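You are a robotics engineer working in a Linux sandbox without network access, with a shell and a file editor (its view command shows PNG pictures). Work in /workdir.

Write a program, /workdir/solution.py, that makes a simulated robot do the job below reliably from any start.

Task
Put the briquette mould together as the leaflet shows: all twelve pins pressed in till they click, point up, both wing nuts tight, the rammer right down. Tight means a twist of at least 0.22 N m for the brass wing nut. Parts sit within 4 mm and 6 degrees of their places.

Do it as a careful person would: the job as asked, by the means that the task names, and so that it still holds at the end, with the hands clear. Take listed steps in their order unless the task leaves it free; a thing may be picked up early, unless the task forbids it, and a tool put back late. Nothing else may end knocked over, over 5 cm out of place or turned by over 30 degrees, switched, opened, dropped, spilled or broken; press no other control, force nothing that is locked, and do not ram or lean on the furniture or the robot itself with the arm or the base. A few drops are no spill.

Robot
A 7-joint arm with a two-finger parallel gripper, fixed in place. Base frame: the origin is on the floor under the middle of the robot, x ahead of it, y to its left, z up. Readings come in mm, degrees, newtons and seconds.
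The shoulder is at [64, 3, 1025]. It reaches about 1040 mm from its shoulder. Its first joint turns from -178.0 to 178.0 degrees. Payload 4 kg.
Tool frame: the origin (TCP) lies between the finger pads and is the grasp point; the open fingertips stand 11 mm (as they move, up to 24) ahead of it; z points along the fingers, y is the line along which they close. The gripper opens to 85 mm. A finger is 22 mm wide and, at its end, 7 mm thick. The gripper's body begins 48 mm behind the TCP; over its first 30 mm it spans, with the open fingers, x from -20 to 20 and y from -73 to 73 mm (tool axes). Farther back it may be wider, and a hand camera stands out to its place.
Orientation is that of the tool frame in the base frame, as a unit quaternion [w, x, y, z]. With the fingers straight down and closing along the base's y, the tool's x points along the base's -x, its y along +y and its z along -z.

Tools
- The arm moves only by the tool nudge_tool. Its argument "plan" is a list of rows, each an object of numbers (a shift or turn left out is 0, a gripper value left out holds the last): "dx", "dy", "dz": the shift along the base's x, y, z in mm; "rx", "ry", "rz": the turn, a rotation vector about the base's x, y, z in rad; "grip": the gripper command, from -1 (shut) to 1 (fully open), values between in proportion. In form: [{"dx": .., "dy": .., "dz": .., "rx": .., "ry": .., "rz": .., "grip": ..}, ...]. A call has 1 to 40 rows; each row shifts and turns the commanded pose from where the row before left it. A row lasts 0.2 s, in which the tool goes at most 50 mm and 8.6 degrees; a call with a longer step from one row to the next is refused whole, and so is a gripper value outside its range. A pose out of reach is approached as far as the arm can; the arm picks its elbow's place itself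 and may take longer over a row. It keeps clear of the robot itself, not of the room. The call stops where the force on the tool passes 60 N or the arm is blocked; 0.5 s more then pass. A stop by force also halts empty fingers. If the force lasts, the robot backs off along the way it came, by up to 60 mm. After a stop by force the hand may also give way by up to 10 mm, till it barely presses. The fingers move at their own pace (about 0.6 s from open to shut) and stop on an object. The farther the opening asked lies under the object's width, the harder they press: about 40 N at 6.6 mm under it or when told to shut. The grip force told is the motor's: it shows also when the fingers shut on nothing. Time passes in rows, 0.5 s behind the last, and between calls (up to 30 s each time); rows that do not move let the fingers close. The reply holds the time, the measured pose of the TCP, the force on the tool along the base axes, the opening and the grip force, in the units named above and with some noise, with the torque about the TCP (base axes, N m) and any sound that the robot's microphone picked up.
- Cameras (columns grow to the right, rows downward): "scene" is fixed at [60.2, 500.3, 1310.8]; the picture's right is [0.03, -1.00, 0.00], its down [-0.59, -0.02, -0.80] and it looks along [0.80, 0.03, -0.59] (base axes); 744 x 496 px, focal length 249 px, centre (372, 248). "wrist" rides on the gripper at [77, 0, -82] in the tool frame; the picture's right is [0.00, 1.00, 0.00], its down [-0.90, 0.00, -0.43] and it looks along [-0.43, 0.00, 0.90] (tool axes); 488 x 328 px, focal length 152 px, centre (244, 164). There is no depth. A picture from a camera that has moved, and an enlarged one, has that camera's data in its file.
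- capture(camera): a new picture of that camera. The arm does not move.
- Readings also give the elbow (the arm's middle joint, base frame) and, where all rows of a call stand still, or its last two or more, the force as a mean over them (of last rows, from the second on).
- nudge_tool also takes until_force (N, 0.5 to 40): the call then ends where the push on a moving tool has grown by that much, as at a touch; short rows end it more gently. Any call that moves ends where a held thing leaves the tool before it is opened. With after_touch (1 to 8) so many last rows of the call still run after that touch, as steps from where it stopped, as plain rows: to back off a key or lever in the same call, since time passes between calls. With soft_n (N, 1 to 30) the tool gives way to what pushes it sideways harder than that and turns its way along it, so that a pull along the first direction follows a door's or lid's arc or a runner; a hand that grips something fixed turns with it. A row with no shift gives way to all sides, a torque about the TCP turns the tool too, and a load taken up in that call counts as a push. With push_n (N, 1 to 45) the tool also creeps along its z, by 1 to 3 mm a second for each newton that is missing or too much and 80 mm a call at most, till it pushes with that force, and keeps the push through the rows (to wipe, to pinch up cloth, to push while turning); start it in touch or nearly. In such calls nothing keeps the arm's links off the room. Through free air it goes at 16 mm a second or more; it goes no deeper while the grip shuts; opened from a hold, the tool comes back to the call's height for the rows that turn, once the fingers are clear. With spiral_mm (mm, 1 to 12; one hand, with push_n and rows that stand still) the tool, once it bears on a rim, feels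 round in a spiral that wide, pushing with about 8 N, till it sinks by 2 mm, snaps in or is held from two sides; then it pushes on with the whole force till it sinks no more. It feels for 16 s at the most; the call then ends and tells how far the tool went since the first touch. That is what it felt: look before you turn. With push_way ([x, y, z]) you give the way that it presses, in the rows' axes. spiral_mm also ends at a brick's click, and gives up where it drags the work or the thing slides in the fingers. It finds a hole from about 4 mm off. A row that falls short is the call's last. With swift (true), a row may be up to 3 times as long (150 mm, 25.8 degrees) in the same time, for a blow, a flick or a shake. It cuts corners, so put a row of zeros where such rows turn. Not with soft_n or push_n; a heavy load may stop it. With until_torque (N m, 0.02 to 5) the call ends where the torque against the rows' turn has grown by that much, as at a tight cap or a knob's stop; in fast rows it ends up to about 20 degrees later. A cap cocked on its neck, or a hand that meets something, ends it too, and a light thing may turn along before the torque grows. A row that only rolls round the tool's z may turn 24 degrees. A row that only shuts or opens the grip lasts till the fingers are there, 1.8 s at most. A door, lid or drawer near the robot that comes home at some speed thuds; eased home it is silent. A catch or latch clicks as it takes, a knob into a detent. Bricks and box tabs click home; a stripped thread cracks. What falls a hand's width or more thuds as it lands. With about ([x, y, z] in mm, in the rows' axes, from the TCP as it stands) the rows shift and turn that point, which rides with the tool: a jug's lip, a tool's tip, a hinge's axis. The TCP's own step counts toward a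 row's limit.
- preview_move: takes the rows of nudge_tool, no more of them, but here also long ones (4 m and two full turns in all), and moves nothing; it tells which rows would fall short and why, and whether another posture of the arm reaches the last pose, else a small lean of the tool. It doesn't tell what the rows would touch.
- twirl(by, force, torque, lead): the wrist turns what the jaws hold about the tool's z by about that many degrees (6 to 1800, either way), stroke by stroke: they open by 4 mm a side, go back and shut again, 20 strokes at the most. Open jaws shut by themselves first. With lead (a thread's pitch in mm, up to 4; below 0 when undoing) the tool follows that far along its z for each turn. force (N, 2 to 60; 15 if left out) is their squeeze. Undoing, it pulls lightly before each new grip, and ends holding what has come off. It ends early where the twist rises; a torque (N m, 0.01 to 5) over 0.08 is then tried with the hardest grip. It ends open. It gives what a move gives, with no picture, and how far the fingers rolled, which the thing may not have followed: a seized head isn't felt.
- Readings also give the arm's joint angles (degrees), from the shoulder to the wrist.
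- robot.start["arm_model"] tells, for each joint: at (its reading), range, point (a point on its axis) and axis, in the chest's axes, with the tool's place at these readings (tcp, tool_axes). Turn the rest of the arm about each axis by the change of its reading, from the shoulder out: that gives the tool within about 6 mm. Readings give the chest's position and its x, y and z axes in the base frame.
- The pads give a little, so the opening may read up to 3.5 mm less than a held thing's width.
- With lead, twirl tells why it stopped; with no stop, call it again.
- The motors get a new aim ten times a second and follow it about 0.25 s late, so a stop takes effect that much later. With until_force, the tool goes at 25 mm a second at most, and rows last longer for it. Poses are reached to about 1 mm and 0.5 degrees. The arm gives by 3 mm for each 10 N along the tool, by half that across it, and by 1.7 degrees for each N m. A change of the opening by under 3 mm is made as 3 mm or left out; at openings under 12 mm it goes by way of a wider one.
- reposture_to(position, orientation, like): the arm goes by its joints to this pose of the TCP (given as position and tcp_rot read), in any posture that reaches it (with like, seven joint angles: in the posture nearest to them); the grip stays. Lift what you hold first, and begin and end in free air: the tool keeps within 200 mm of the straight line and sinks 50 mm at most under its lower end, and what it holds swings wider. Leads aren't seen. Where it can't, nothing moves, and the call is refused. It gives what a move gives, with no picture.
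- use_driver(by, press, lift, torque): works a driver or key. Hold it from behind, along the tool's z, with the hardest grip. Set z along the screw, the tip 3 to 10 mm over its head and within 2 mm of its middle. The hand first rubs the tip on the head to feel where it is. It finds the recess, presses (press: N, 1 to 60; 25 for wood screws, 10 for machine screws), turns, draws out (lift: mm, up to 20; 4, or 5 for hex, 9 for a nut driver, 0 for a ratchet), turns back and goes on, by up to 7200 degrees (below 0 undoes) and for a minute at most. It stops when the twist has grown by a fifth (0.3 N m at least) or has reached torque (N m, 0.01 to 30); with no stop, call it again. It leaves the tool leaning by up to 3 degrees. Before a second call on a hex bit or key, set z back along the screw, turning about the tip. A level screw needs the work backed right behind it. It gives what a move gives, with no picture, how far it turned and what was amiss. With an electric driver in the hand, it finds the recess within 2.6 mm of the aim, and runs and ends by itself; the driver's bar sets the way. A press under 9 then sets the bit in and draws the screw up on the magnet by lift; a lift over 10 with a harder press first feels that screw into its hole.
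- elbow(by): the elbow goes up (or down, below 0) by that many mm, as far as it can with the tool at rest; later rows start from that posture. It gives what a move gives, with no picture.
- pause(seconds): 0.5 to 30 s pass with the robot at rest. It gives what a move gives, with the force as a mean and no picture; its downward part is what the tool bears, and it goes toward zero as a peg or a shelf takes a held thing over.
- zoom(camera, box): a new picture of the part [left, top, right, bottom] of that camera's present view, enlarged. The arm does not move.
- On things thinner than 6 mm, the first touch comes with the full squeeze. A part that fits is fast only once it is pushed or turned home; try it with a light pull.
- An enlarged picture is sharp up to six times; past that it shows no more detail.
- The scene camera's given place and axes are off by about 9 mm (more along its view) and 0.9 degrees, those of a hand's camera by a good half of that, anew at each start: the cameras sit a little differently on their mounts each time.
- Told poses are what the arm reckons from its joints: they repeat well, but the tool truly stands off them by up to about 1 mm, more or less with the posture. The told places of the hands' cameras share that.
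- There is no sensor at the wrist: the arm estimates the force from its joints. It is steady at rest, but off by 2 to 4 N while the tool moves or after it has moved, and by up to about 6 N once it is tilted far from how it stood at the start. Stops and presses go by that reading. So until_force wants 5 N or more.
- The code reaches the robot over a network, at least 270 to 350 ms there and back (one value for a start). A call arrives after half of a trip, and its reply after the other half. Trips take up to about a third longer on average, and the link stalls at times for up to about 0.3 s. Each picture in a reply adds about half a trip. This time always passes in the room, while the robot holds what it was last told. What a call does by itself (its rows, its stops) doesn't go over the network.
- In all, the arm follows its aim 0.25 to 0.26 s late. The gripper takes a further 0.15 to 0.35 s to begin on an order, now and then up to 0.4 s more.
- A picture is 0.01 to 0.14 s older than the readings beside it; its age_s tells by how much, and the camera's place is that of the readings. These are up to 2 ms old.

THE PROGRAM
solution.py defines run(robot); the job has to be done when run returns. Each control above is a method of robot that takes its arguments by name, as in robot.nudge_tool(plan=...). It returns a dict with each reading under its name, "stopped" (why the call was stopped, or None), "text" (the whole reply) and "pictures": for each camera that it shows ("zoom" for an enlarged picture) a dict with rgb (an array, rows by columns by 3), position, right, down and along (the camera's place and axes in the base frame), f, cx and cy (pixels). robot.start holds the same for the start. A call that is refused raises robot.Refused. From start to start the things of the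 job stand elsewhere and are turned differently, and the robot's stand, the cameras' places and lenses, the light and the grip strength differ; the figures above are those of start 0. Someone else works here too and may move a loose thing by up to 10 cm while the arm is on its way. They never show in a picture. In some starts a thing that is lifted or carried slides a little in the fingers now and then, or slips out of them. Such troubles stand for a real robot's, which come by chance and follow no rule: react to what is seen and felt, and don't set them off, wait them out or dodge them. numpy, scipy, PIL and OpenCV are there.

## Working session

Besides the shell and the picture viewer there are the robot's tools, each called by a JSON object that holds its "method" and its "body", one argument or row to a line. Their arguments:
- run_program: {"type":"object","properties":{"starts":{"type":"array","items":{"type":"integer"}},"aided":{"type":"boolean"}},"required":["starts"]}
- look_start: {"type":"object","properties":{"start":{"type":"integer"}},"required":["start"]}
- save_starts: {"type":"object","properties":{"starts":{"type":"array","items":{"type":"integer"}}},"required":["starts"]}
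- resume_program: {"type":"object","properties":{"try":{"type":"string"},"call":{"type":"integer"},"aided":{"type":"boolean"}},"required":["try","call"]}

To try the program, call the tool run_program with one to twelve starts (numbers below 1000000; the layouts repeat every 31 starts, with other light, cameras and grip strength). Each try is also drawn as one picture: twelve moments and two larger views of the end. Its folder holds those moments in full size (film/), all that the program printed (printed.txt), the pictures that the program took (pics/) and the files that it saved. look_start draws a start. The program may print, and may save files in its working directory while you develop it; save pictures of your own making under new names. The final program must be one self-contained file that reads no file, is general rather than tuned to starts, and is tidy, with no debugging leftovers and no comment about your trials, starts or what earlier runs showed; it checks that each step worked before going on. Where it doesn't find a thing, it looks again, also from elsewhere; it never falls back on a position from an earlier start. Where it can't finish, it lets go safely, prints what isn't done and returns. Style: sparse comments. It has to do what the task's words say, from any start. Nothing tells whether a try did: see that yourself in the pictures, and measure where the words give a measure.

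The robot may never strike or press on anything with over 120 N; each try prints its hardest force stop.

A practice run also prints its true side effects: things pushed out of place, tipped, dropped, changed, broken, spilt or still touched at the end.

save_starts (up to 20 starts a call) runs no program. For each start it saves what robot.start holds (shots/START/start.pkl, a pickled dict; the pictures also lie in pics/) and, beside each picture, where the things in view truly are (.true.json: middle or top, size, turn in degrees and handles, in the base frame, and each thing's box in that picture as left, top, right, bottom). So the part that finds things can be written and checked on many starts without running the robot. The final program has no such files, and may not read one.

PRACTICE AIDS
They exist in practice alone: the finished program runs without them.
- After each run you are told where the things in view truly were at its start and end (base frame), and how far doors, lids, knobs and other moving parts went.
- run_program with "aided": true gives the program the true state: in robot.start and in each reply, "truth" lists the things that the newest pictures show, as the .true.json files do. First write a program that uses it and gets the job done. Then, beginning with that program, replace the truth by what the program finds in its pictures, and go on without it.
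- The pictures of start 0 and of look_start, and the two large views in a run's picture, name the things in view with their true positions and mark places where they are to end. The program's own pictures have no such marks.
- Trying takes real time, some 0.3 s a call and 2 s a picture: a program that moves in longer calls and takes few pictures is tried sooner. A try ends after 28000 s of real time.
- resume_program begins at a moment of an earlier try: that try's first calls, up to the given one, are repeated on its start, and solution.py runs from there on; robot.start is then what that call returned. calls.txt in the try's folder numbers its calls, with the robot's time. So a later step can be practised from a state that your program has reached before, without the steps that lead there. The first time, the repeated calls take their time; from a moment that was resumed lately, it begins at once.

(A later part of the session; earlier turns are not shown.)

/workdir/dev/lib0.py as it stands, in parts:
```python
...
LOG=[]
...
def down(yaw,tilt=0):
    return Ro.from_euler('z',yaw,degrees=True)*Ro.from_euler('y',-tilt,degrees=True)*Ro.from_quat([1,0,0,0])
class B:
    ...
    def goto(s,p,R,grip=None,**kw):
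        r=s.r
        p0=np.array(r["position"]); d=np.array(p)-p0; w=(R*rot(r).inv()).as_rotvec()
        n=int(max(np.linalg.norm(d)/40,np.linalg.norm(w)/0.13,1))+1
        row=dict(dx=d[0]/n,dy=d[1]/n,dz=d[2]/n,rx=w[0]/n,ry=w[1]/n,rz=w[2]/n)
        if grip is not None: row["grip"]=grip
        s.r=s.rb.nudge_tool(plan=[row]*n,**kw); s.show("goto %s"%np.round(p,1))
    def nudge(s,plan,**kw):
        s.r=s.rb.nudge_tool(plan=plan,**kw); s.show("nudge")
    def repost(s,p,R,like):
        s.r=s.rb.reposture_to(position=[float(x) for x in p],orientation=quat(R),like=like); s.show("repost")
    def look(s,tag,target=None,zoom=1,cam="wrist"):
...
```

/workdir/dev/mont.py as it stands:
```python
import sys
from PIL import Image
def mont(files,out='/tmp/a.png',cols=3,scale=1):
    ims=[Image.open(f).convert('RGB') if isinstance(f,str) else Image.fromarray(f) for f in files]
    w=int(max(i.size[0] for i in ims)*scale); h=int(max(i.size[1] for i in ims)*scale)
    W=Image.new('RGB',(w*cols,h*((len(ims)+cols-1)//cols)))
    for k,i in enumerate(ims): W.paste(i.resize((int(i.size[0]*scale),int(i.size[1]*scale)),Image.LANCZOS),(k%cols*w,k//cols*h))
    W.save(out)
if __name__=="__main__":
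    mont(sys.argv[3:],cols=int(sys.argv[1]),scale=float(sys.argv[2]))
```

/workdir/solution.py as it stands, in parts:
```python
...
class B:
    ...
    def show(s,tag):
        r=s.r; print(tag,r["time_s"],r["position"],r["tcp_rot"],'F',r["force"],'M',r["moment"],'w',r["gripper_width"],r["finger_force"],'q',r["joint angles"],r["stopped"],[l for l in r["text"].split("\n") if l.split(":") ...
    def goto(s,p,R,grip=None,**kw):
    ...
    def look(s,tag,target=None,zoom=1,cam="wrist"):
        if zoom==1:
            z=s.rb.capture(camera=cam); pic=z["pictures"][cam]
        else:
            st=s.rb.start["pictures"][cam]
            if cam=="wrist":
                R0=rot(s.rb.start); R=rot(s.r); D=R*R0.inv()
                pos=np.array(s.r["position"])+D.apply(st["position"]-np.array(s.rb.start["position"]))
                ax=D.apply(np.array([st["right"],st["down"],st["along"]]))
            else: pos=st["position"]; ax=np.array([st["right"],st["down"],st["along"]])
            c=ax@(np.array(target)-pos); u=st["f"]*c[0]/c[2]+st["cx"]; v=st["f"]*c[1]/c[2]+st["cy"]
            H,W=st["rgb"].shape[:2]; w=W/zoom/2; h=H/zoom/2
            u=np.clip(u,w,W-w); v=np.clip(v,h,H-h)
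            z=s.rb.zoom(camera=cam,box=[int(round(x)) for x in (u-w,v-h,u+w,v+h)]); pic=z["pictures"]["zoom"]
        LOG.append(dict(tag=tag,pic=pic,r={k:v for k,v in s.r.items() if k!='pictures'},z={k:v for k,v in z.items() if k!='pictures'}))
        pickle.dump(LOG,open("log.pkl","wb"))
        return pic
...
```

View /tmp/a.png

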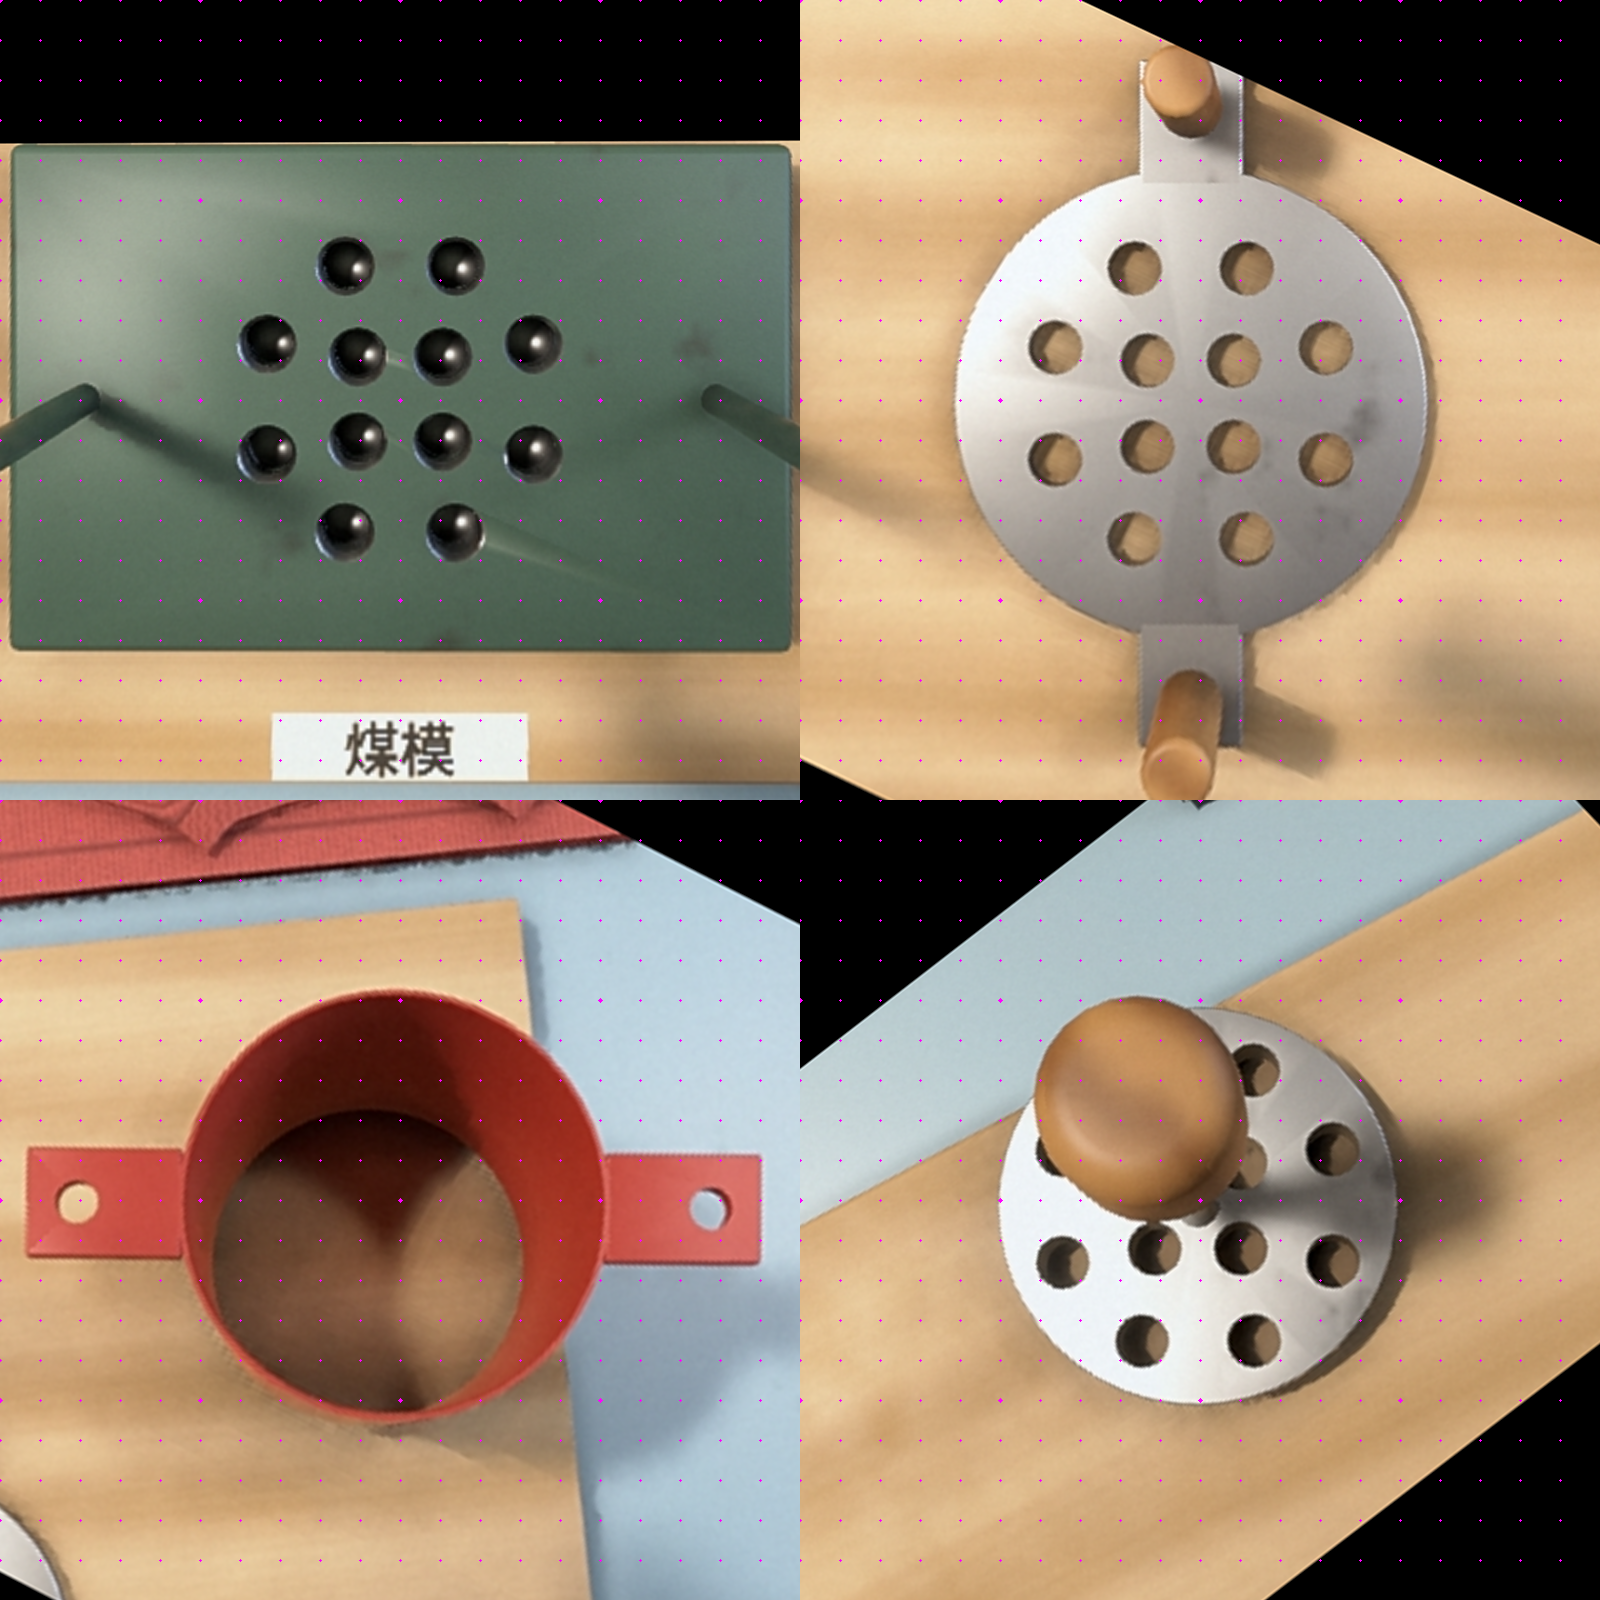

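```bash
cd /workdir; cat >> dev/lib0.py <<'EOF'
def g(w): return w/42.5-1
def tf(c,u,v,z): return np.array([c[0]+(u+v)*0.70711,c[1]+(v-u)*0.70711,z])
def truth(b,name):
    print('   ',[(t['centre'],t['yaw'],t['tilt'],t['foot_top_z']) for t in LOG[-1]['z'].get('truth',[]) if name in t['name']])
EOF
cat dev/lib0.py - > solution.py <<'EOF'
def run(robot):
    b=B(robot)
    base=[572.2,389.2]; rack=[403.8,550.9]
    b.repost([569,385,1000],down(45),[37,20,0,80,0,80,8])
    b.goto(tf(rack,66,-44,880),down(45),grip=g(30))
    b.goto(tf(rack,66,-44,880),down(45))
    b.look("above",tf(rack,66,-44,832),3)
    b.goto(tf(rack,66,-44,836),down(45))
    b.look("at",tf(rack,66,-44,822),2.5)
    b.nudge([dict(grip=-1)])
    b.look("held",tf(rack,66,-44,822),2.5)
    b.goto(tf(rack,66,-44,900),down(45))
    b.look("held",tf(rack,66,-44,860),2.5)
    b.goto(tf(rack,66,-44,960),down(45))
    h=lambda z: tf(base,-10.6,-10.6,z)
    b.goto(h(960),down(45))
    b.goto(h(865),down(45))
    b.goto(h(865),down(45))
    b.look("overhole",h(780),4)
    b.look("side",h(800),6,cam="scene")
    for k in range(12):
        b.nudge([dict(dz=-1)]*3+[{},{},{}])
        if b.r["force"][2]>35: break
    b.look("in",h(780),4)
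    b.look("side",h(800),6,cam="scene")
    print(LOG[-1]["z"])
    b.nudge([dict(grip=g(20))])
    b.nudge([dict(dz=30)]*2)
    b.look("in",h(800),3)
EOF
```

```text
(no output)
```

{"method": "run_program", "body": {
  "starts": [0],
  "aided": true
}}

```text
start 0: the program ran to its end; ended at 54 s after 33 calls; force stops 0; side effects: none; picture: runs/005_start0/film.png
truly, at the start (base frame, mm): briquette lifter middle [725.0, 237.0, 767.0], turned -45.0 degrees; mould barrel middle [924.0, 195.0, 784.0], turned -51.0 degrees; coal rammer middle [517.0, 704.0, 805.0], turned -73.0 degrees; core pin middle [322.0, 562.0, 789.0], turned -45.0 degrees; core pin middle [353.0, 531.0, 789.0], turned -45.0 degrees; core pin middle [384.0, 500.0, 789.0], turned -45.0 degrees; core pin middle [415.0, 469.0, 789.0], turned -45.0 degrees; core pin middle [357.0, 598.0, 789.0], turned -45.0 degrees; core pin middle [388.0, 567.0, 789.0], turned -45.0 degrees; core pin middle [419.0, 535.0, 789.0], turned -45.0 degrees; core pin middle [450.0, 504.0, 789.0], turned -45.0 degrees; core pin middle [392.0, 633.0, 789.0], turned -45.0 degrees; core pin middle [423.0, 602.0, 789.0], turned -45.0 degrees; core pin middle [454.0, 571.0, 789.0], turned -45.0 degrees; core pin middle [486.0, 540.0, 789.0], turned -45.0 degrees; brass wing nut middle [751.0, 35.0, 746.0], turned 120.0 degrees
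truly, at the end (base frame, mm): briquette lifter middle [725.0, 237.0, 767.0], turned -45.0 degrees; mould barrel middle [924.0, 195.0, 784.0], turned -51.0 degrees; coal rammer middle [517.0, 704.0, 805.0], turned -73.0 degrees; core pin middle [322.0, 562.0, 789.0], turned -45.0 degrees; core pin middle [353.0, 531.0, 789.0], turned -45.0 degrees; core pin middle [384.0, 500.0, 789.0], turned -45.0 degrees; core pin middle [570.0, 432.0, 773.0], turned 139.0 degrees; core pin middle [357.0, 598.0, 789.0], turned -45.0 degrees; core pin middle [388.0, 567.0, 789.0], turned -45.0 degrees; core pin middle [419.0, 535.0, 789.0], turned -45.0 degrees; core pin middle [450.0, 504.0, 789.0], turned -45.0 degrees; core pin middle [392.0, 633.0, 789.0], turned -45.0 degrees; core pin middle [423.0, 602.0, 789.0], turned -45.0 degrees; core pin middle [454.0, 571.0, 789.0], turned -45.0 degrees; core pin middle [486.0, 540.0, 789.0], turned -45.0 degrees; brass wing nut middle [751.0, 35.0, 746.0], turned 120.0 degrees
, 75.0], 'yaw': -51.0, 'tilt': 0, 'foot_top_z': [747.0, 822.0]}, {'name': 'coal rammer', 'centre': [517.0, 704.0, 805.0], 'size': [100.0, 100.0, 116.0], 'yaw': -73.0, 'tilt': 0, 'foot_top_z': [747.0, 863.0]}, {'name': 'core pin', 'centre': [322.0, 562.0, 789.0], 'size': [12.0, 12.0, 85.0], 'yaw': -45.0, 'tilt': 0, 'foot_top_z': [747.0, 832.0]}, {'name': 'core pin', 'centre': [353.0, 531.0, 789.0], 'size': [12.0, 12.0, 85.0], 'yaw': -45.0, 'tilt': 0, 'foot_top_z': [747.0, 832.0]}, {'name': 'core pin', 'centre': [384.0, 500.0, 789.0], 'size': [12.0, 12.0, 85.0], 'yaw': -45.0, 'tilt': 0, 'foot_top_z': [747.0, 832.0]}, {'name': 'core pin', 'centre': [556.0, 388.0, 809.0], 'size': [12.0, 12.0, 85.0], 'yaw': -44.0, 'tilt': 6, 'foot_top_z': [766.0, 852.0]}, {'name':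 'core pin', 'centre': [357.0, 598.0, 789.0], 'size': [12.0, 12.0, 85.0], 'yaw': -45.0, 'tilt': 0, 'foot_top_z': [747.0, 832.0]}, {'name': 'core pin', 'centre': [388.0, 567.0, 789.0], 'size': [12.0, 12.0, 85.0], 'yaw': -45.0, 'tilt': 0, 'foot_top_z': [747.0, 832.0]}, {'name': 'core pin', 'centre': [419.0, 535.0, 789.0], 'size': [12.0, 12.0, 85.0], 'yaw': -45.0, 'tilt': 0, 'foot_top_z': [747.0, 832.0]}, {'name': 'core pin', 'centre': [450.0, 504.0, 789.0], 'size': [12.0, 12.0, 85.0], 'yaw': -45.0, 'tilt': 0, 'foot_top_z': [747.0, 832.0]}, {'name': 'core pin', 'centre': [392.0, 633.0, 789.0], 'size': [12.0, 12.0, 85.0], 'yaw': -45.0, 'tilt': 0, 'foot_top_z': [747.0, 832.0]}, {'name': 'core pin', 'centre': [423.0, 602.0, 789.0], 'size': [12.0, 12.0, 85.0], 'yaw': -45.0, 'tilt': 0, 'foot_top_z': [747.0, 832.0]}, {'name': 'core pin', 'centre': [454.0, 571.0, 789.0], 'size': [12.0, 12.0, 85.0], 'yaw': -45.0, 'tilt': 0, 'foot_top_z': [747.0, 832.0]}, {'name': 'core pin', 'centre': [486.0, 540.0, 789.0], 'size': [12.0, 12.0, 85.0], 'yaw': -45.0, 'tilt': 0, 'foot_top_z': [747.0, 832.0]}, {'name': 'brass wing nut', 'centre': [751.0, 35.0, 746.0], 'size': [42.0, 17.0, 22.0], 'yaw': 120.0, 'tilt': 0, 'foot_top_z': [735.0, 757.0]}]}
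nudge 51.9 [562.0, 393.9, 848.1] [-0.002, 0.923, 0.385, 0.009] F [-0.3, -2.8, 2.4] M [0.52, 0.14, 0.11] w 20.9 0.2 q [41.1, 53.8, 7.4, 57.9, -6.4, 67.6, 10.9] None ['mean force: [-0.33, -2.83, 2.56]', "joints allow a turn about the tool's z of: [210.0, -190.0]"]
nudge 53.1 [556.9, 388.9, 887.9] [0.004, 0.923, 0.385, -0.002] F [1.4, -2.1, -1.6] M [0.31, 0.27, -0.04] w 20.9 0.1 q [41.1, 51.8, 7.5, 54.5, -5.8, 74.4, 10.4] None ["joints allow a turn about the tool's z of: [210.0, -190.0]"]
```

```bash
cd /workdir; R=$(ls -d runs/* | tail -1); cut -c1-330 $R/printed.txt | sed 's/"joints allow[^"]*"//' ; python3 dev/mont.py 4 1 $(ls $R/pics/*.png | tail -n +3)
```

```text
repost 8.1 [568.6, 385.5, 999.6] [0.0, 0.925, 0.381, 0.0] F [-1.7, -0.2, 0.7] M [0.06, -0.16, 0.13] w 85.3 0.2 q [39.8, 50.3, 9.3, 36.8, -7.2, 93.2, 10.6] None []
goto [419.4 473.1 880. ] 10.1 [420.1, 472.8, 880.3] [0.002, 0.923, 0.384, -0.001] F [-0.1, -2.1, 2.9] M [0.45, 0.03, -0.02] w 30.4 0.1 q [56.5, 46.6, 7.9, 66.7, -6.1, 67.3, -3.5] None []
goto [419.4 473.1 880. ] 11.3 [418.7, 473.0, 880.6] [-0.003, 0.923, 0.384, 0.001] F [-0.1, -0.1, 0.3] M [0.21, -0.01, -0.04] w 30.4 0.1 q [56.3, 46.2, 7.7, 67.6, -6.4, 66.4, -3.2] None []
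goto [419.4 473.1 836. ] 13.0 [419.6, 473.2, 835.8] [0.001, 0.925, 0.38, -0.002] F [-0.2, -1.9, 0.8] M [0.28, 0.04, -0.02] w 30.4 0.0 q [56.4, 49.6, 7.5, 69.6, -6.4, 61.5, -3.7] None []
nudge 15.0 [419.6, 473.2, 836.0] [0.001, 0.925, 0.38, -0.001] F [-0.1, -1.8, 0.9] M [0.26, 0.04, -0.02] w 11.9 39.7 q [56.4, 49.5, 7.5, 69.7, -6.4, 61.4, -3.7] None ['mean force: [-0.15, -1.78, 0.84]', ]
goto [419.4 473.1 900. ] 16.7 [419.0, 472.4, 898.8] [0.0, 0.923, 0.384, 0.0] F [-1.2, -1.5, -2.2] M [0.27, -0.05, -0.11] w 11.9 40.0 q [56.2, 45.3, 7.4, 65.7, -5.6, 69.3, -3.8] None []
goto [419.4 473.1 960. ] 18.5 [419.3, 473.5, 960.9] [0.0, 0.923, 0.384, 0.001] F [-1.3, -1.0, -1.2] M [0.19, -0.1, -0.07] w 11.9 40.0 q [56.0, 42.7, 7.3, 59.1, -5.0, 78.4, -4.4] None []
goto [557.2 389.2 960. ] 20.3 [557.1, 389.8, 959.9] [-0.003, 0.924, 0.382, 0.0] F [-0.1, 0.0, -0.9] M [0.04, -0.01, 0.04] w 11.9 39.5 q [40.3, 49.1, 6.8, 46.6, -5.5, 84.5, 9.6] None []
goto [557.2 389.2 865. ] 21.7 [557.6, 388.9, 866.0] [0.001, 0.924, 0.381, 0.001] F [-0.9, -0.8, -0.4] M [0.21, -0.13, -0.12] w 11.9 39.9 q [41.3, 52.7, 8.0, 56.8, -6.5, 70.9, 10.5] None []
goto [557.2 389.2 865. ] 23.0 [557.2, 389.0, 863.5] [0.002, 0.924, 0.381, 0.0] F [-1.6, -0.8, -0.6] M [0.16, -0.21, 0.0] w 11.9 39.7 q [41.3, 52.8, 8.0, 57.0, -6.4, 70.7, 10.4] None []
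nudge 25.9 [557.3, 388.8, 861.3] [0.002, 0.924, 0.381, 0.0] F [-0.4, -1.0, -0.4] M [0.19, -0.02, 0.02] w 11.9 39.9 q [41.3, 53.0, 7.9, 57.1, -6.5, 70.4, 10.5] None ['mean force: [-0.37, -1.01, -0.42]', ]
nudge 28.1 [557.0, 389.3, 858.2] [0.002, 0.923, 0.385, 0.0] F [0.7, -1.8, 1.4] M [0.26, 0.2, -0.03] w 11.9 40.0 q [41.3, 53.2, 7.8, 57.3, -6.4, 70.0, 10.8] None ['mean force: [0.25, -1.72, 1.27]', ]
nudge 30.1 [557.2, 389.4, 856.0] [0.002, 0.923, 0.385, -0.001] F [-1.6, -0.4, 3.7] M [0.08, -0.13, 0.06] w 11.9 40.0 q [41.3, 53.4, 7.8, 57.3, -6.4, 69.8, 10.8] None ['mean force: [-1.73, -0.51, 3.24]', ]
nudge 32.1 [557.3, 389.4, 856.0] [0.002, 0.923, 0.385, -0.001] F [-2.1, -0.9, 6.9] M [0.03, -0.06, 0.06] w 11.9 39.8 q [41.3, 53.4, 7.7, 57.2, -6.4, 69.9, 10.8] None ['mean force: [-2.14, -0.91, 6.93]', ]
nudge 34.2 [558.2, 390.0, 856.0] [0.002, 0.923, 0.385, 0.0] F [-1.7, -2.4, 11.3] M [0.18, 0.08, 0.05] w 11.9 39.7 q [41.3, 53.5, 7.7, 57.0, -6.4, 69.9, 10.8] None ['mean force: [-1.77, -2.45, 11.27]', ]
nudge 36.2 [558.1, 389.9, 856.0] [0.001, 0.923, 0.385, 0.002] F [-2.5, -2.8, 13.5] M [0.27, 0.01, 0.05] w 11.9 40.3 q [41.2, 53.3, 7.7, 57.4, -6.4, 69.5, 10.9] None ['mean force: [-2.54, -2.84, 13.45]', ]
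nudge 38.2 [559.0, 390.9, 856.0] [0.001, 0.923, 0.385, 0.003] F [-1.2, -1.9, 16.7] M [0.13, 0.11, 0.06] w 11.9 40.2 q [41.2, 53.4, 7.7, 57.2, -6.4, 69.4, 10.9] None ['mean force: [-1.23, -1.92, 16.77]', ]
nudge 40.3 [559.7, 391.4, 855.7] [0.0, 0.923, 0.385, 0.005] F [-1.3, -1.2, 20.7] M [0.09, 0.03, 0.04] w 11.9 39.9 q [41.2, 53.4, 7.6, 57.3, -6.4, 69.1, 10.9] None ['mean force: [-1.3, -1.26, 20.68]', ]
nudge 42.4 [560.7, 392.6, 855.2] [0.0, 0.923, 0.385, 0.007] F [-1.3, -1.3, 23.2] M [0.21, -0.1, 0.03] w 11.9 39.8 q [41.2, 53.4, 7.6, 57.4, -6.4, 68.7, 10.9] None ['mean force: [-1.33, -1.34, 23.23]', ]
nudge 44.4 [561.5, 393.3, 854.0] [-0.001, 0.923, 0.385, 0.01] F [-0.5, 0.9, 25.2] M [0.04, -0.05, 0.07] w 11.9 39.6 q [41.2, 53.4, 7.6, 57.6, -6.4, 68.2, 10.9] None ['mean force: [-0.57, 0.96, 25.1]', ]
nudge 46.5 [562.0, 393.8, 851.1] [-0.001, 0.923, 0.385, 0.01] F [0.7, 0.2, 25.7] M [0.25, 0.09, 0.11] w 11.9 40.1 q [41.2, 53.6, 7.5, 57.7, -6.4, 67.9, 10.9] None ['mean force: [0.68, 0.18, 25.72]', ]
nudge 48.5 [562.1, 394.1, 848.2] [-0.002, 0.923, 0.385, 0.009] F [0.5, -0.6, 26.8] M [0.42, 0.1, 0.1] w 11.9 40.0 q [41.2, 53.9, 7.5, 57.8, -6.5, 67.6, 10.9] None ['mean force: [0.49, -0.57, 26.7]', ]
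{'stopped': None, 'text': '6.00 times; it has an f, cx and cy of its own', '6.00 times; it has an f, cx and cy of its own': '', 'truth': [{'name': 'briquette lifter', 'centre': [725.0, 237.0, 767.0], 'size': [118.0, 172.0, 40.0], 'yaw': -45.0, 'tilt': 0, 'foot_top_z': [747.0, 787.0]}, {'name': 'mould barrel', 'centre': [924.0, 1
nudge 51.9 [562.0, 393.9, 848.1] [-0.002, 0.923, 0.385, 0.009] F [-0.3, -2.8, 2.4] M [0.52, 0.14, 0.11] w 20.9 0.2 q [41.1, 53.8, 7.4, 57.9, -6.4, 67.6, 10.9] None ['mean force: [-0.33, -2.83, 2.56]', ]
nudge 53.1 [556.9, 388.9, 887.9] [0.004, 0.923, 0.385, -0.002] F [1.4, -2.1, -1.6] M [0.31, 0.27, -0.04] w 20.9 0.1 q [41.1, 51.8, 7.5, 54.5, -5.8, 74.4, 10.4] None []
```

View /tmp/a.png

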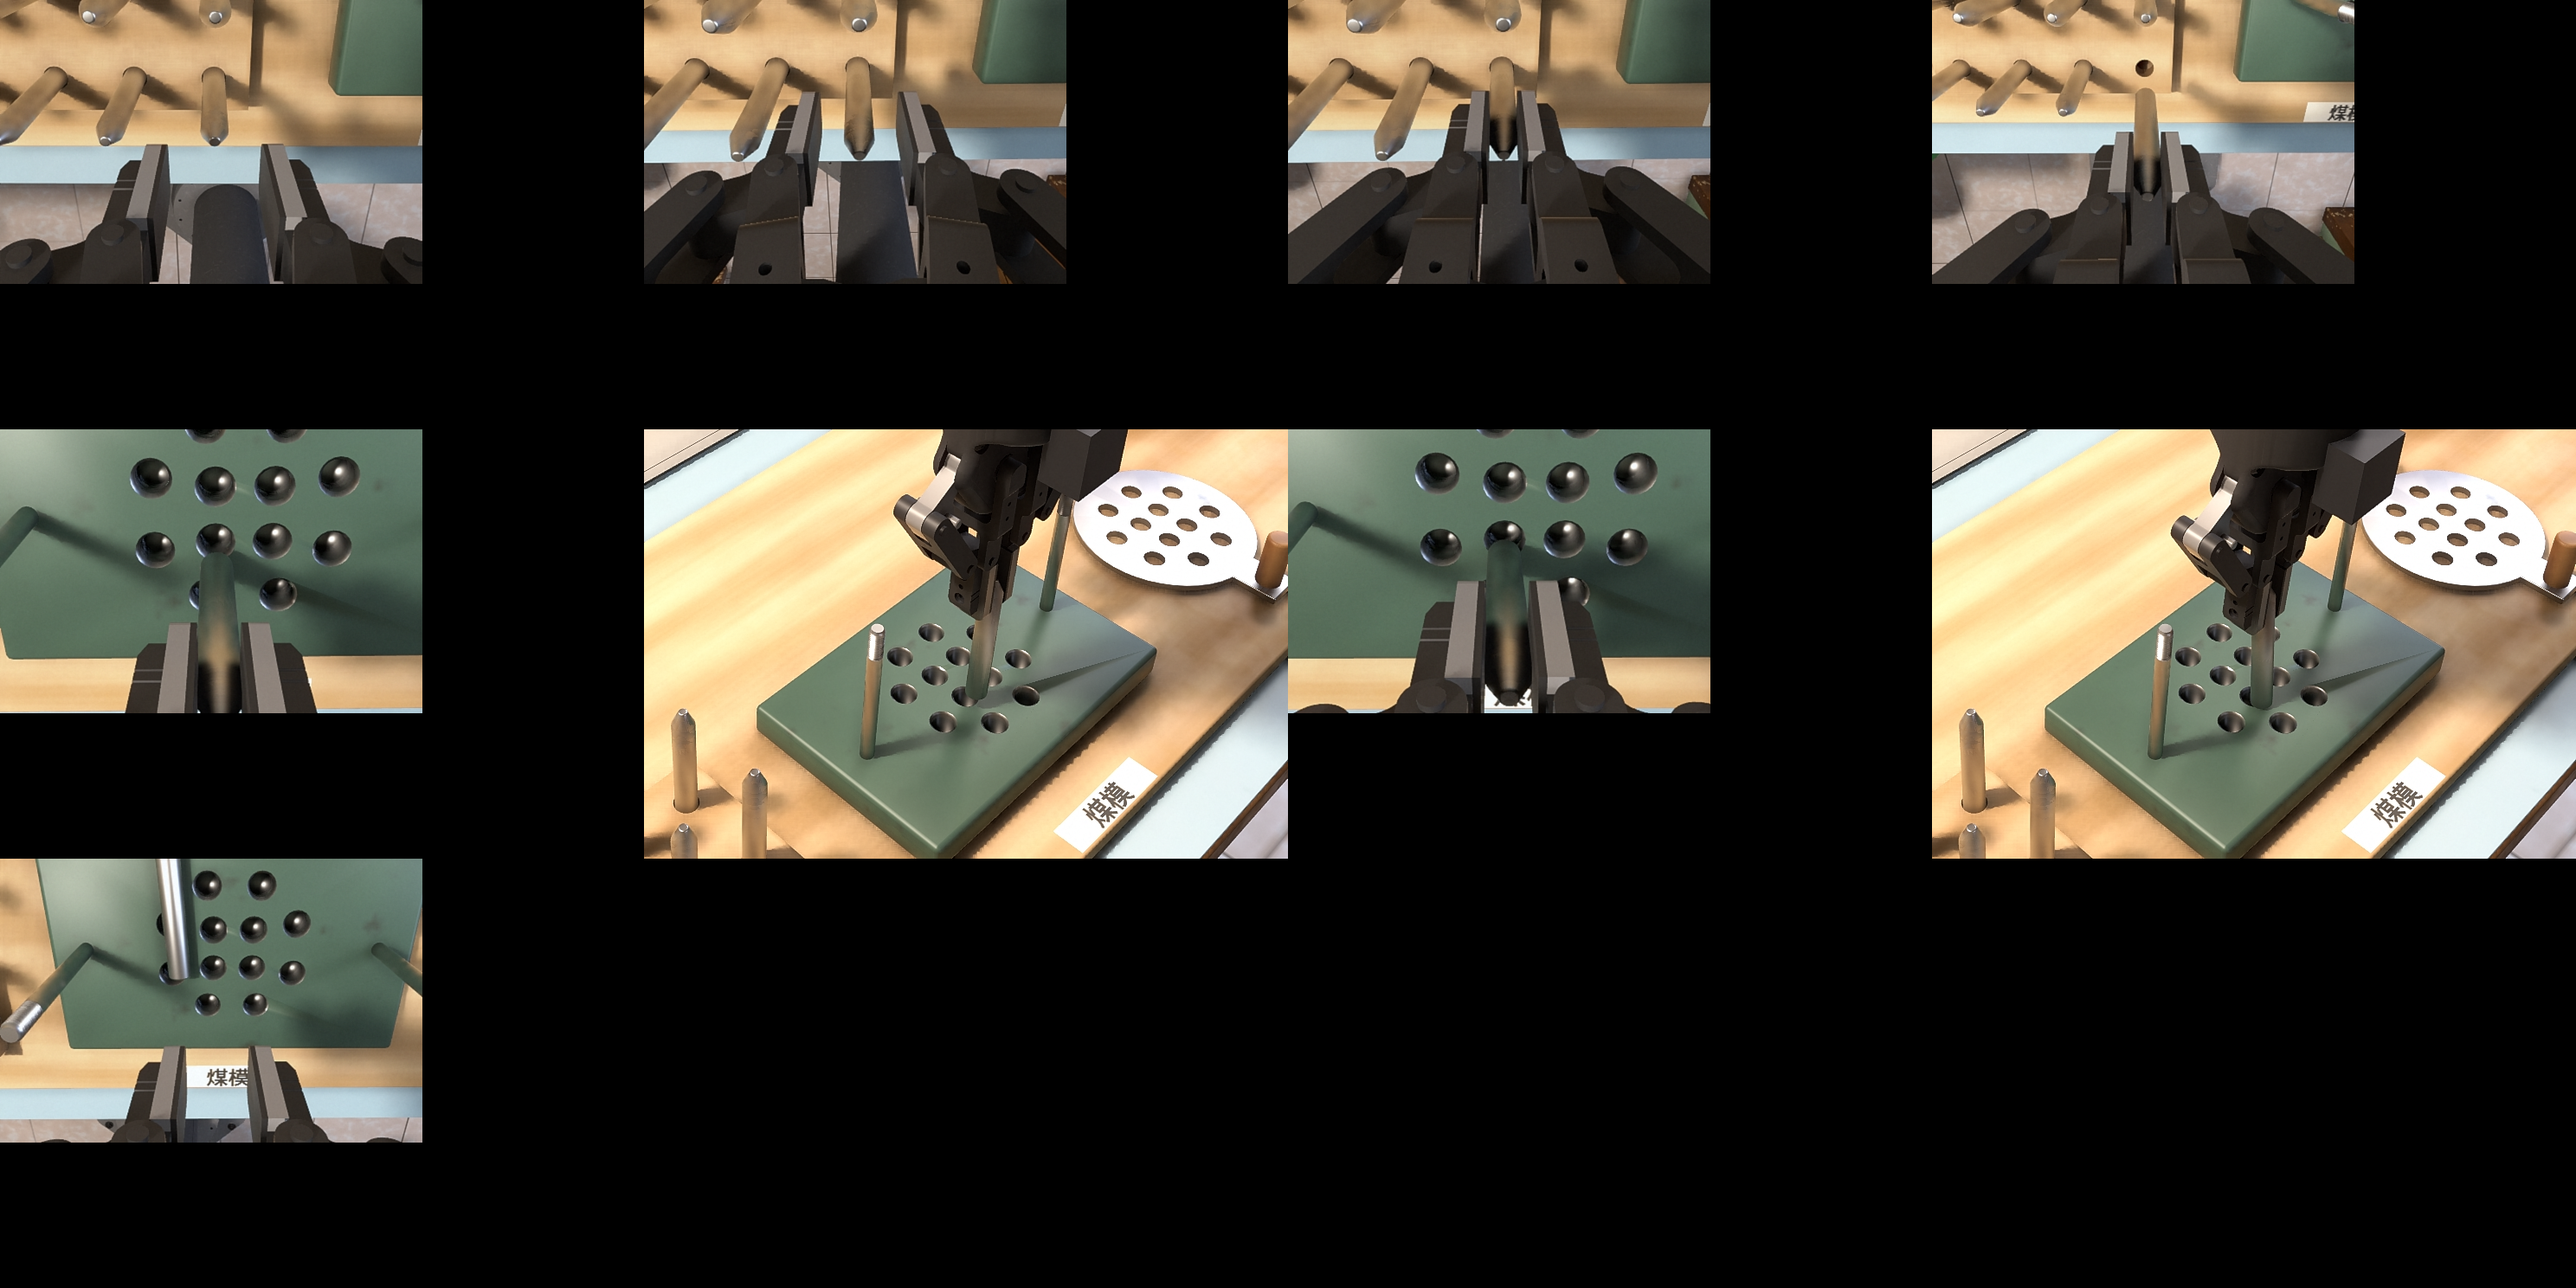

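```bash
cd /workdir; cat > dev/lib0.py <<'EOF'
import numpy as np, pickle
from scipy.spatial.transform import Rotation as Ro
LOG=[]
def rot(r):
    q=r["tcp_rot"]; return Ro.from_quat([q[1],q[2],q[3],q[0]])
def quat(R):
    q=R.as_quat(); return [float(q[3]),float(q[0]),float(q[1]),float(q[2])]
def down(yaw,tilt=0):
    return Ro.from_euler('z',yaw,degrees=True)*Ro.from_euler('y',-tilt,degrees=True)*Ro.from_quat([1,0,0,0])
SKIP=("time_s","position","tcp_rot","force","moment","gripper_width","finger_force","joint angles","elbow","chest position","chest axes","joints allow a turn about the tool's z of","mean force")
class B:
    def __init__(s,robot): s.rb=robot; s.r=robot.start; s.sync()
    def sync(s): s.p=np.array(s.r["position"],float); s.R=rot(s.r)
    def show(s,tag):
        r=s.r; print(tag,r["time_s"],r["position"],'e',(r["position"]-s.p).round(1),(rot(r)*s.R.inv()).as_rotvec(degrees=True).round(1),'F',r["force"],'M',r["moment"],'w',r["gripper_width"],r["finger_force"],r["stopped"] or '',[l for l in r["text"].split("\n") if l.split(":")[0] not in SKIP] or '')
    def goto(s,p,R=None,grip=None,step=40,still=0,**kw):
        R=s.R if R is None else R
        d=np.array(p)-s.p; w=(R*s.R.inv()).as_rotvec()
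        n=min(int(max(np.linalg.norm(d)/step,np.linalg.norm(w)/0.13))+1,40-still)
        row=dict(dx=d[0]/n,dy=d[1]/n,dz=d[2]/n,rx=w[0]/n,ry=w[1]/n,rz=w[2]/n)
        if grip is not None: row["grip"]=grip
        s.nudge([row]*n+[{}]*still,**kw)
    def nudge(s,plan,**kw):
        s.r=s.rb.nudge_tool(plan=plan,**kw)
        for row in plan:
            s.p=s.p+[row.get(k,0) for k in("dx","dy","dz")]; s.R=Ro.from_rotvec([row.get(k,0) for k in("rx","ry","rz")])*s.R
        s.show("n")
        if s.r["stopped"] or "push_n" in kw or "soft_n" in kw: s.sync()
    def call(s,name,**kw):
        s.r=getattr(s.rb,name)(**kw); s.show(name); s.sync()
    def repost(s,p,R,like):
        s.r=s.rb.reposture_to(position=[float(x) for x in p],orientation=quat(R),like=like); s.p=np.array(p,float); s.R=R; s.show("repost")
    def look(s,tag,target=None,zoom=1,cam="wrist"):
        if zoom==1:
            z=s.rb.capture(camera=cam); pic=z["pictures"][cam]
        else:
            st=s.rb.start["pictures"].get(cam)
            if cam=="wrist":
                R=rot(s.r); pos=np.array(s.r["position"])+R.apply([77,0,-81.5])
                ax=R.apply(np.array([[0,1,0],[-.902,0,-.431],[-.431,0,.902]])); st=dict(f=152.2,cx=244,cy=164,rgb=np.zeros((328,488)))
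            else: pos=st["position"]; ax=np.array([st["right"],st["down"],st["along"]])
            c=ax@(np.array(target)-pos); u=st["f"]*c[0]/c[2]+st["cx"]; v=st["f"]*c[1]/c[2]+st["cy"]
            H,W=st["rgb"].shape[:2]; w=W/zoom/2; h=H/zoom/2
            u=np.clip(u,w,W-w); v=np.clip(v,h,H-h)
            z=s.rb.zoom(camera=cam,box=[int(round(x)) for x in (u-w,v-h,u+w,v+h)]); pic=z["pictures"]["zoom"]
        LOG.append(dict(tag=tag,pic=pic,r={k:v for k,v in s.r.items() if k!='pictures'},z={k:v for k,v in z.items() if k!='pictures'}))
        pickle.dump(LOG,open("log.pkl","wb"))
        return pic
def g(w): return w/42.5-1
def tf(c,u,v,z): return np.array([c[0]+(u+v)*0.70711,c[1]+(v-u)*0.70711,z])
def truth(b,name,near=None):
    print('   TRUTH',[(t['centre'],t['yaw'],t['tilt'],t['foot_top_z']) for t in LOG[-1]['z'].get('truth',[]) if name in t['name'] and (near is None or np.hypot(*(np.array(t['centre'][:2])-near[:2]))<70)])
EOF
cat dev/lib0.py - > solution.py <<'EOF'
def run(robot):
    b=B(robot)
    base=[572.5,389.0]; rack=[403.8,550.9]
    b.repost([569,385,1000],down(45),[37,20,0,80,0,80,8])
    b.goto(tf(rack,66,-50,880),down(45),grip=g(30))
    for k in range(3): b.nudge([{}])
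    b.goto(tf(rack,66,-50,836),down(45))
    for k in range(2): b.nudge([{}])
    b.nudge([dict(grip=-1)])
    b.goto(tf(rack,66,-50,900),down(45))
    b.look("held",tf(rack,66,-50,840),4)
    h=lambda z: tf(base,-10.6,-10.6,z)
    b.goto(tf(rack,66,-50,960),down(45))
    b.goto(h(960),down(45))
    b.goto(h(865),down(45))
    for k in range(2): b.nudge([{}])
    b.goto(h(860),step=2)
    b.nudge([dict(dx=0.3)])
    b.nudge([dict(dx=0.3)])
    b.nudge([dict(dx=-0.6)])
    b.look("overhole",h(780),5)
    for k in range(12):
        b.nudge([dict(dz=-1)]*3+[{}])
        if b.r["force"][2]>35: break
    b.look("in",h(780),4); truth(b,"pin",h(0))
    b.nudge([dict(grip=g(20))])
    b.nudge([dict(dz=30)]*2)
    b.look("in",h(800),3); truth(b,"pin",h(0))
EOF
cat > dev/last.sh <<'EOF'
R=$(ls -d runs/* | tail -1); cut -c1-400 $R/printed.txt | tail -n ${1:-80}; python3 dev/mont.py ${2:-4} ${3:-1} $(ls $R/pics/*.png | grep -v '/000_' | tail -n ${4:-16})
EOF
```

```text
(no output)
```

{"method": "run_program", "body": {
  "starts": [0],
  "aided": true
}}

```text
start 0: the program ran to its end; ended at 57 s after 37 calls; force stops 0; side effects: none; picture: runs/006_start0/film.png
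truly, at the start (base frame, mm): briquette lifter middle [725.0, 237.0, 767.0], turned -45.0 degrees; mould barrel middle [924.0, 195.0, 784.0], turned -51.0 degrees; coal rammer middle [517.0, 704.0, 805.0], turned -73.0 degrees; core pin middle [322.0, 562.0, 789.0], turned -45.0 degrees; core pin middle [353.0, 531.0, 789.0], turned -45.0 degrees; core pin middle [384.0, 500.0, 789.0], turned -45.0 degrees; core pin middle [415.0, 469.0, 789.0], turned -45.0 degrees; core pin middle [357.0, 598.0, 789.0], turned -45.0 degrees; core pin middle [388.0, 567.0, 789.0], turned -45.0 degrees; core pin middle [419.0, 535.0, 789.0], turned -45.0 degrees; core pin middle [450.0, 504.0, 789.0], turned -45.0 degrees; core pin middle [392.0, 633.0, 789.0], turned -45.0 degrees; core pin middle [423.0, 602.0, 789.0], turned -45.0 degrees; core pin middle [454.0, 571.0, 789.0], turned -45.0 degrees; core pin middle [486.0, 540.0, 789.0], turned -45.0 degrees; brass wing nut middle [751.0, 35.0, 746.0], turned 120.0 degrees
truly, at the end (base frame, mm): briquette lifter middle [725.0, 237.0, 767.0], turned -45.0 degrees; mould barrel middle [924.0, 195.0, 784.0], turned -51.0 degrees; coal rammer middle [517.0, 704.0, 805.0], turned -73.0 degrees; core pin middle [322.0, 562.0, 789.0], turned -45.0 degrees; core pin middle [353.0, 531.0, 789.0], turned -45.0 degrees; core pin middle [384.0, 500.0, 789.0], turned -45.0 degrees; core pin middle [558.0, 390.0, 794.0], turned -56.0 degrees; core pin middle [357.0, 598.0, 789.0], turned -45.0 degrees; core pin middle [388.0, 567.0, 789.0], turned -45.0 degrees; core pin middle [419.0, 535.0, 789.0], turned -45.0 degrees; core pin middle [450.0, 504.0, 789.0], turned -45.0 degrees; core pin middle [392.0, 633.0, 789.0], turned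 -45.0 degrees; core pin middle [423.0, 602.0, 789.0], turned -45.0 degrees; core pin middle [454.0, 571.0, 789.0], turned -45.0 degrees; core pin middle [486.0, 540.0, 789.0], turned -45.0 degrees; brass wing nut middle [751.0, 35.0, 746.0], turned 120.0 degrees
26.6 [557.8, 389.1, 864.9] e [ 0.3  0.1 -0.1] [-0.1 -0.   0. ] F [-2.3, 0.2, -0.3] M [0.06, -0.2, -0.01] w 11.9 39.9  
n 27.7 [557.9, 389.1, 865.0] e [ 0.4  0.1 -0. ] [-0.1 -0.   0. ] F [-2.3, 0.2, -0.2] M [0.04, -0.21, 0.0] w 11.9 40.1  
n 29.1 [558.3, 389.4, 860.4] e [0.8 0.4 0.4] [-0.1 -0.   0. ] F [-0.2, -1.2, -0.4] M [0.27, 0.1, 0.17] w 11.9 39.8  
n 30.1 [558.3, 389.4, 860.1] e [0.5 0.4 0.1] [-0.1 -0.   0. ] F [-0.2, -1.2, -0.3] M [0.28, 0.08, 0.18] w 11.9 40.1  
n 31.2 [559.3, 389.2, 859.9] e [ 1.2  0.2 -0.1] [-0.1 -0.   0. ] F [-0.3, -1.4, 0.0] M [0.31, 0.07, 0.1] w 11.9 39.7  
n 32.2 [558.0, 389.4, 861.0] e [0.5 0.4 1. ] [-0.1 -0.   0. ] F [-1.0, -1.2, -1.1] M [0.27, -0.06, 0.0] w 11.9 39.6  
n 34.3 [558.4, 389.4, 856.7] e [ 0.9  0.4 -0.3] [-0.1 -0.   0. ] F [-1.2, -1.8, 2.2] M [0.38, -0.05, 0.09] w 11.6 39.9  
n 36.0 [558.3, 389.4, 853.9] e [ 0.8  0.4 -0.1] [-0.1 -0.   0. ] F [-2.2, 0.0, -0.6] M [0.15, -0.19, 0.09] w 11.6 40.0  
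n 37.7 [558.4, 389.5, 851.5] e [0.9 0.5 0.5] [-0.1 -0.   0. ] F [-2.6, -2.0, 1.1] M [0.4, -0.27, 0.17] w 11.6 39.6  
n 39.3 [558.2, 389.4, 850.0] e [0.7 0.4 2. ] [-0.1 -0.   0. ] F [-2.7, -1.9, 4.3] M [0.32, -0.24, 0.19] w 11.6 39.8  
n 41.0 [558.6, 389.8, 846.4] e [1.1 0.8 1.4] [-0.1 -0.   0. ] F [-1.9, -1.8, 4.3] M [0.45, -0.3, 0.12] w 11.6 39.6  
n 42.6 [558.6, 389.7, 845.9] e [1.1 0.7 3.9] [0. 0. 0.] F [-2.6, -0.7, 5.8] M [0.26, -0.25, 0.11] w 11.6 40.1  
n 44.2 [558.7, 389.5, 844.8] e [1.2 0.5 5.8] [0.1 0.  0. ] F [-3.4, -0.7, 8.8] M [0.28, -0.15, 0.12] w 11.6 39.3  
n 45.8 [559.3, 389.9, 843.9] e [1.8 0.9 7.9] [ 0.2 -0.2  0. ] F [-2.4, -0.1, 12.5] M [0.23, -0.16, 0.14] w 11.6 39.9  
n 47.4 [559.0, 389.7, 839.6] e [1.5 0.7 6.6] [ 0.2 -0.3  0.1] F [-1.1, -1.0, 10.3] M [0.44, -0.05, 0.15] w 11.6 39.5  ['heard: snap']
n 49.1 [559.0, 389.7, 839.6] e [1.5 0.7 9.6] [ 0.2 -0.4  0.1] F [-2.0, -1.6, 14.1] M [0.37, 0.0, 0.14] w 11.6 39.9  
n 50.7 [559.1, 390.0, 839.5] e [ 1.6  1.  12.5] [ 0.2 -0.4  0.1] F [-2.9, -2.3, 18.0] M [0.32, 0.06, 0.17] w 11.6 39.8  
n 52.3 [560.0, 391.0, 839.4] e [ 2.5  2.  15.4] [ 0.5 -0.5  0. ] F [-2.3, -2.2, 20.3] M [0.35, 0.12, 0.12] w 11.6 39.7  
   TRUTH [([559.0, 390.0, 793.0], -56.0, 3, [751.0, 836.0])]
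n 54.7 [560.6, 391.6, 839.0] e [ 3.1  2.6 15. ] [ 0.5 -0.5  0. ] F [-2.3, -2.4, -0.5] M [0.45, -0.22, 0.05] w 20.9 0.1  
n 56.0 [557.9, 388.7, 883.7] e [ 0.4 -0.3 -0.3] [0. 0. 0.] F [-0.6, 0.1, -0.4] M [0.16, 0.05, 0.04] w 20.9 0.1  
   TRUTH [([558.0, 390.0, 794.0], -56.0, 2, [751.0, 836.0])]
```

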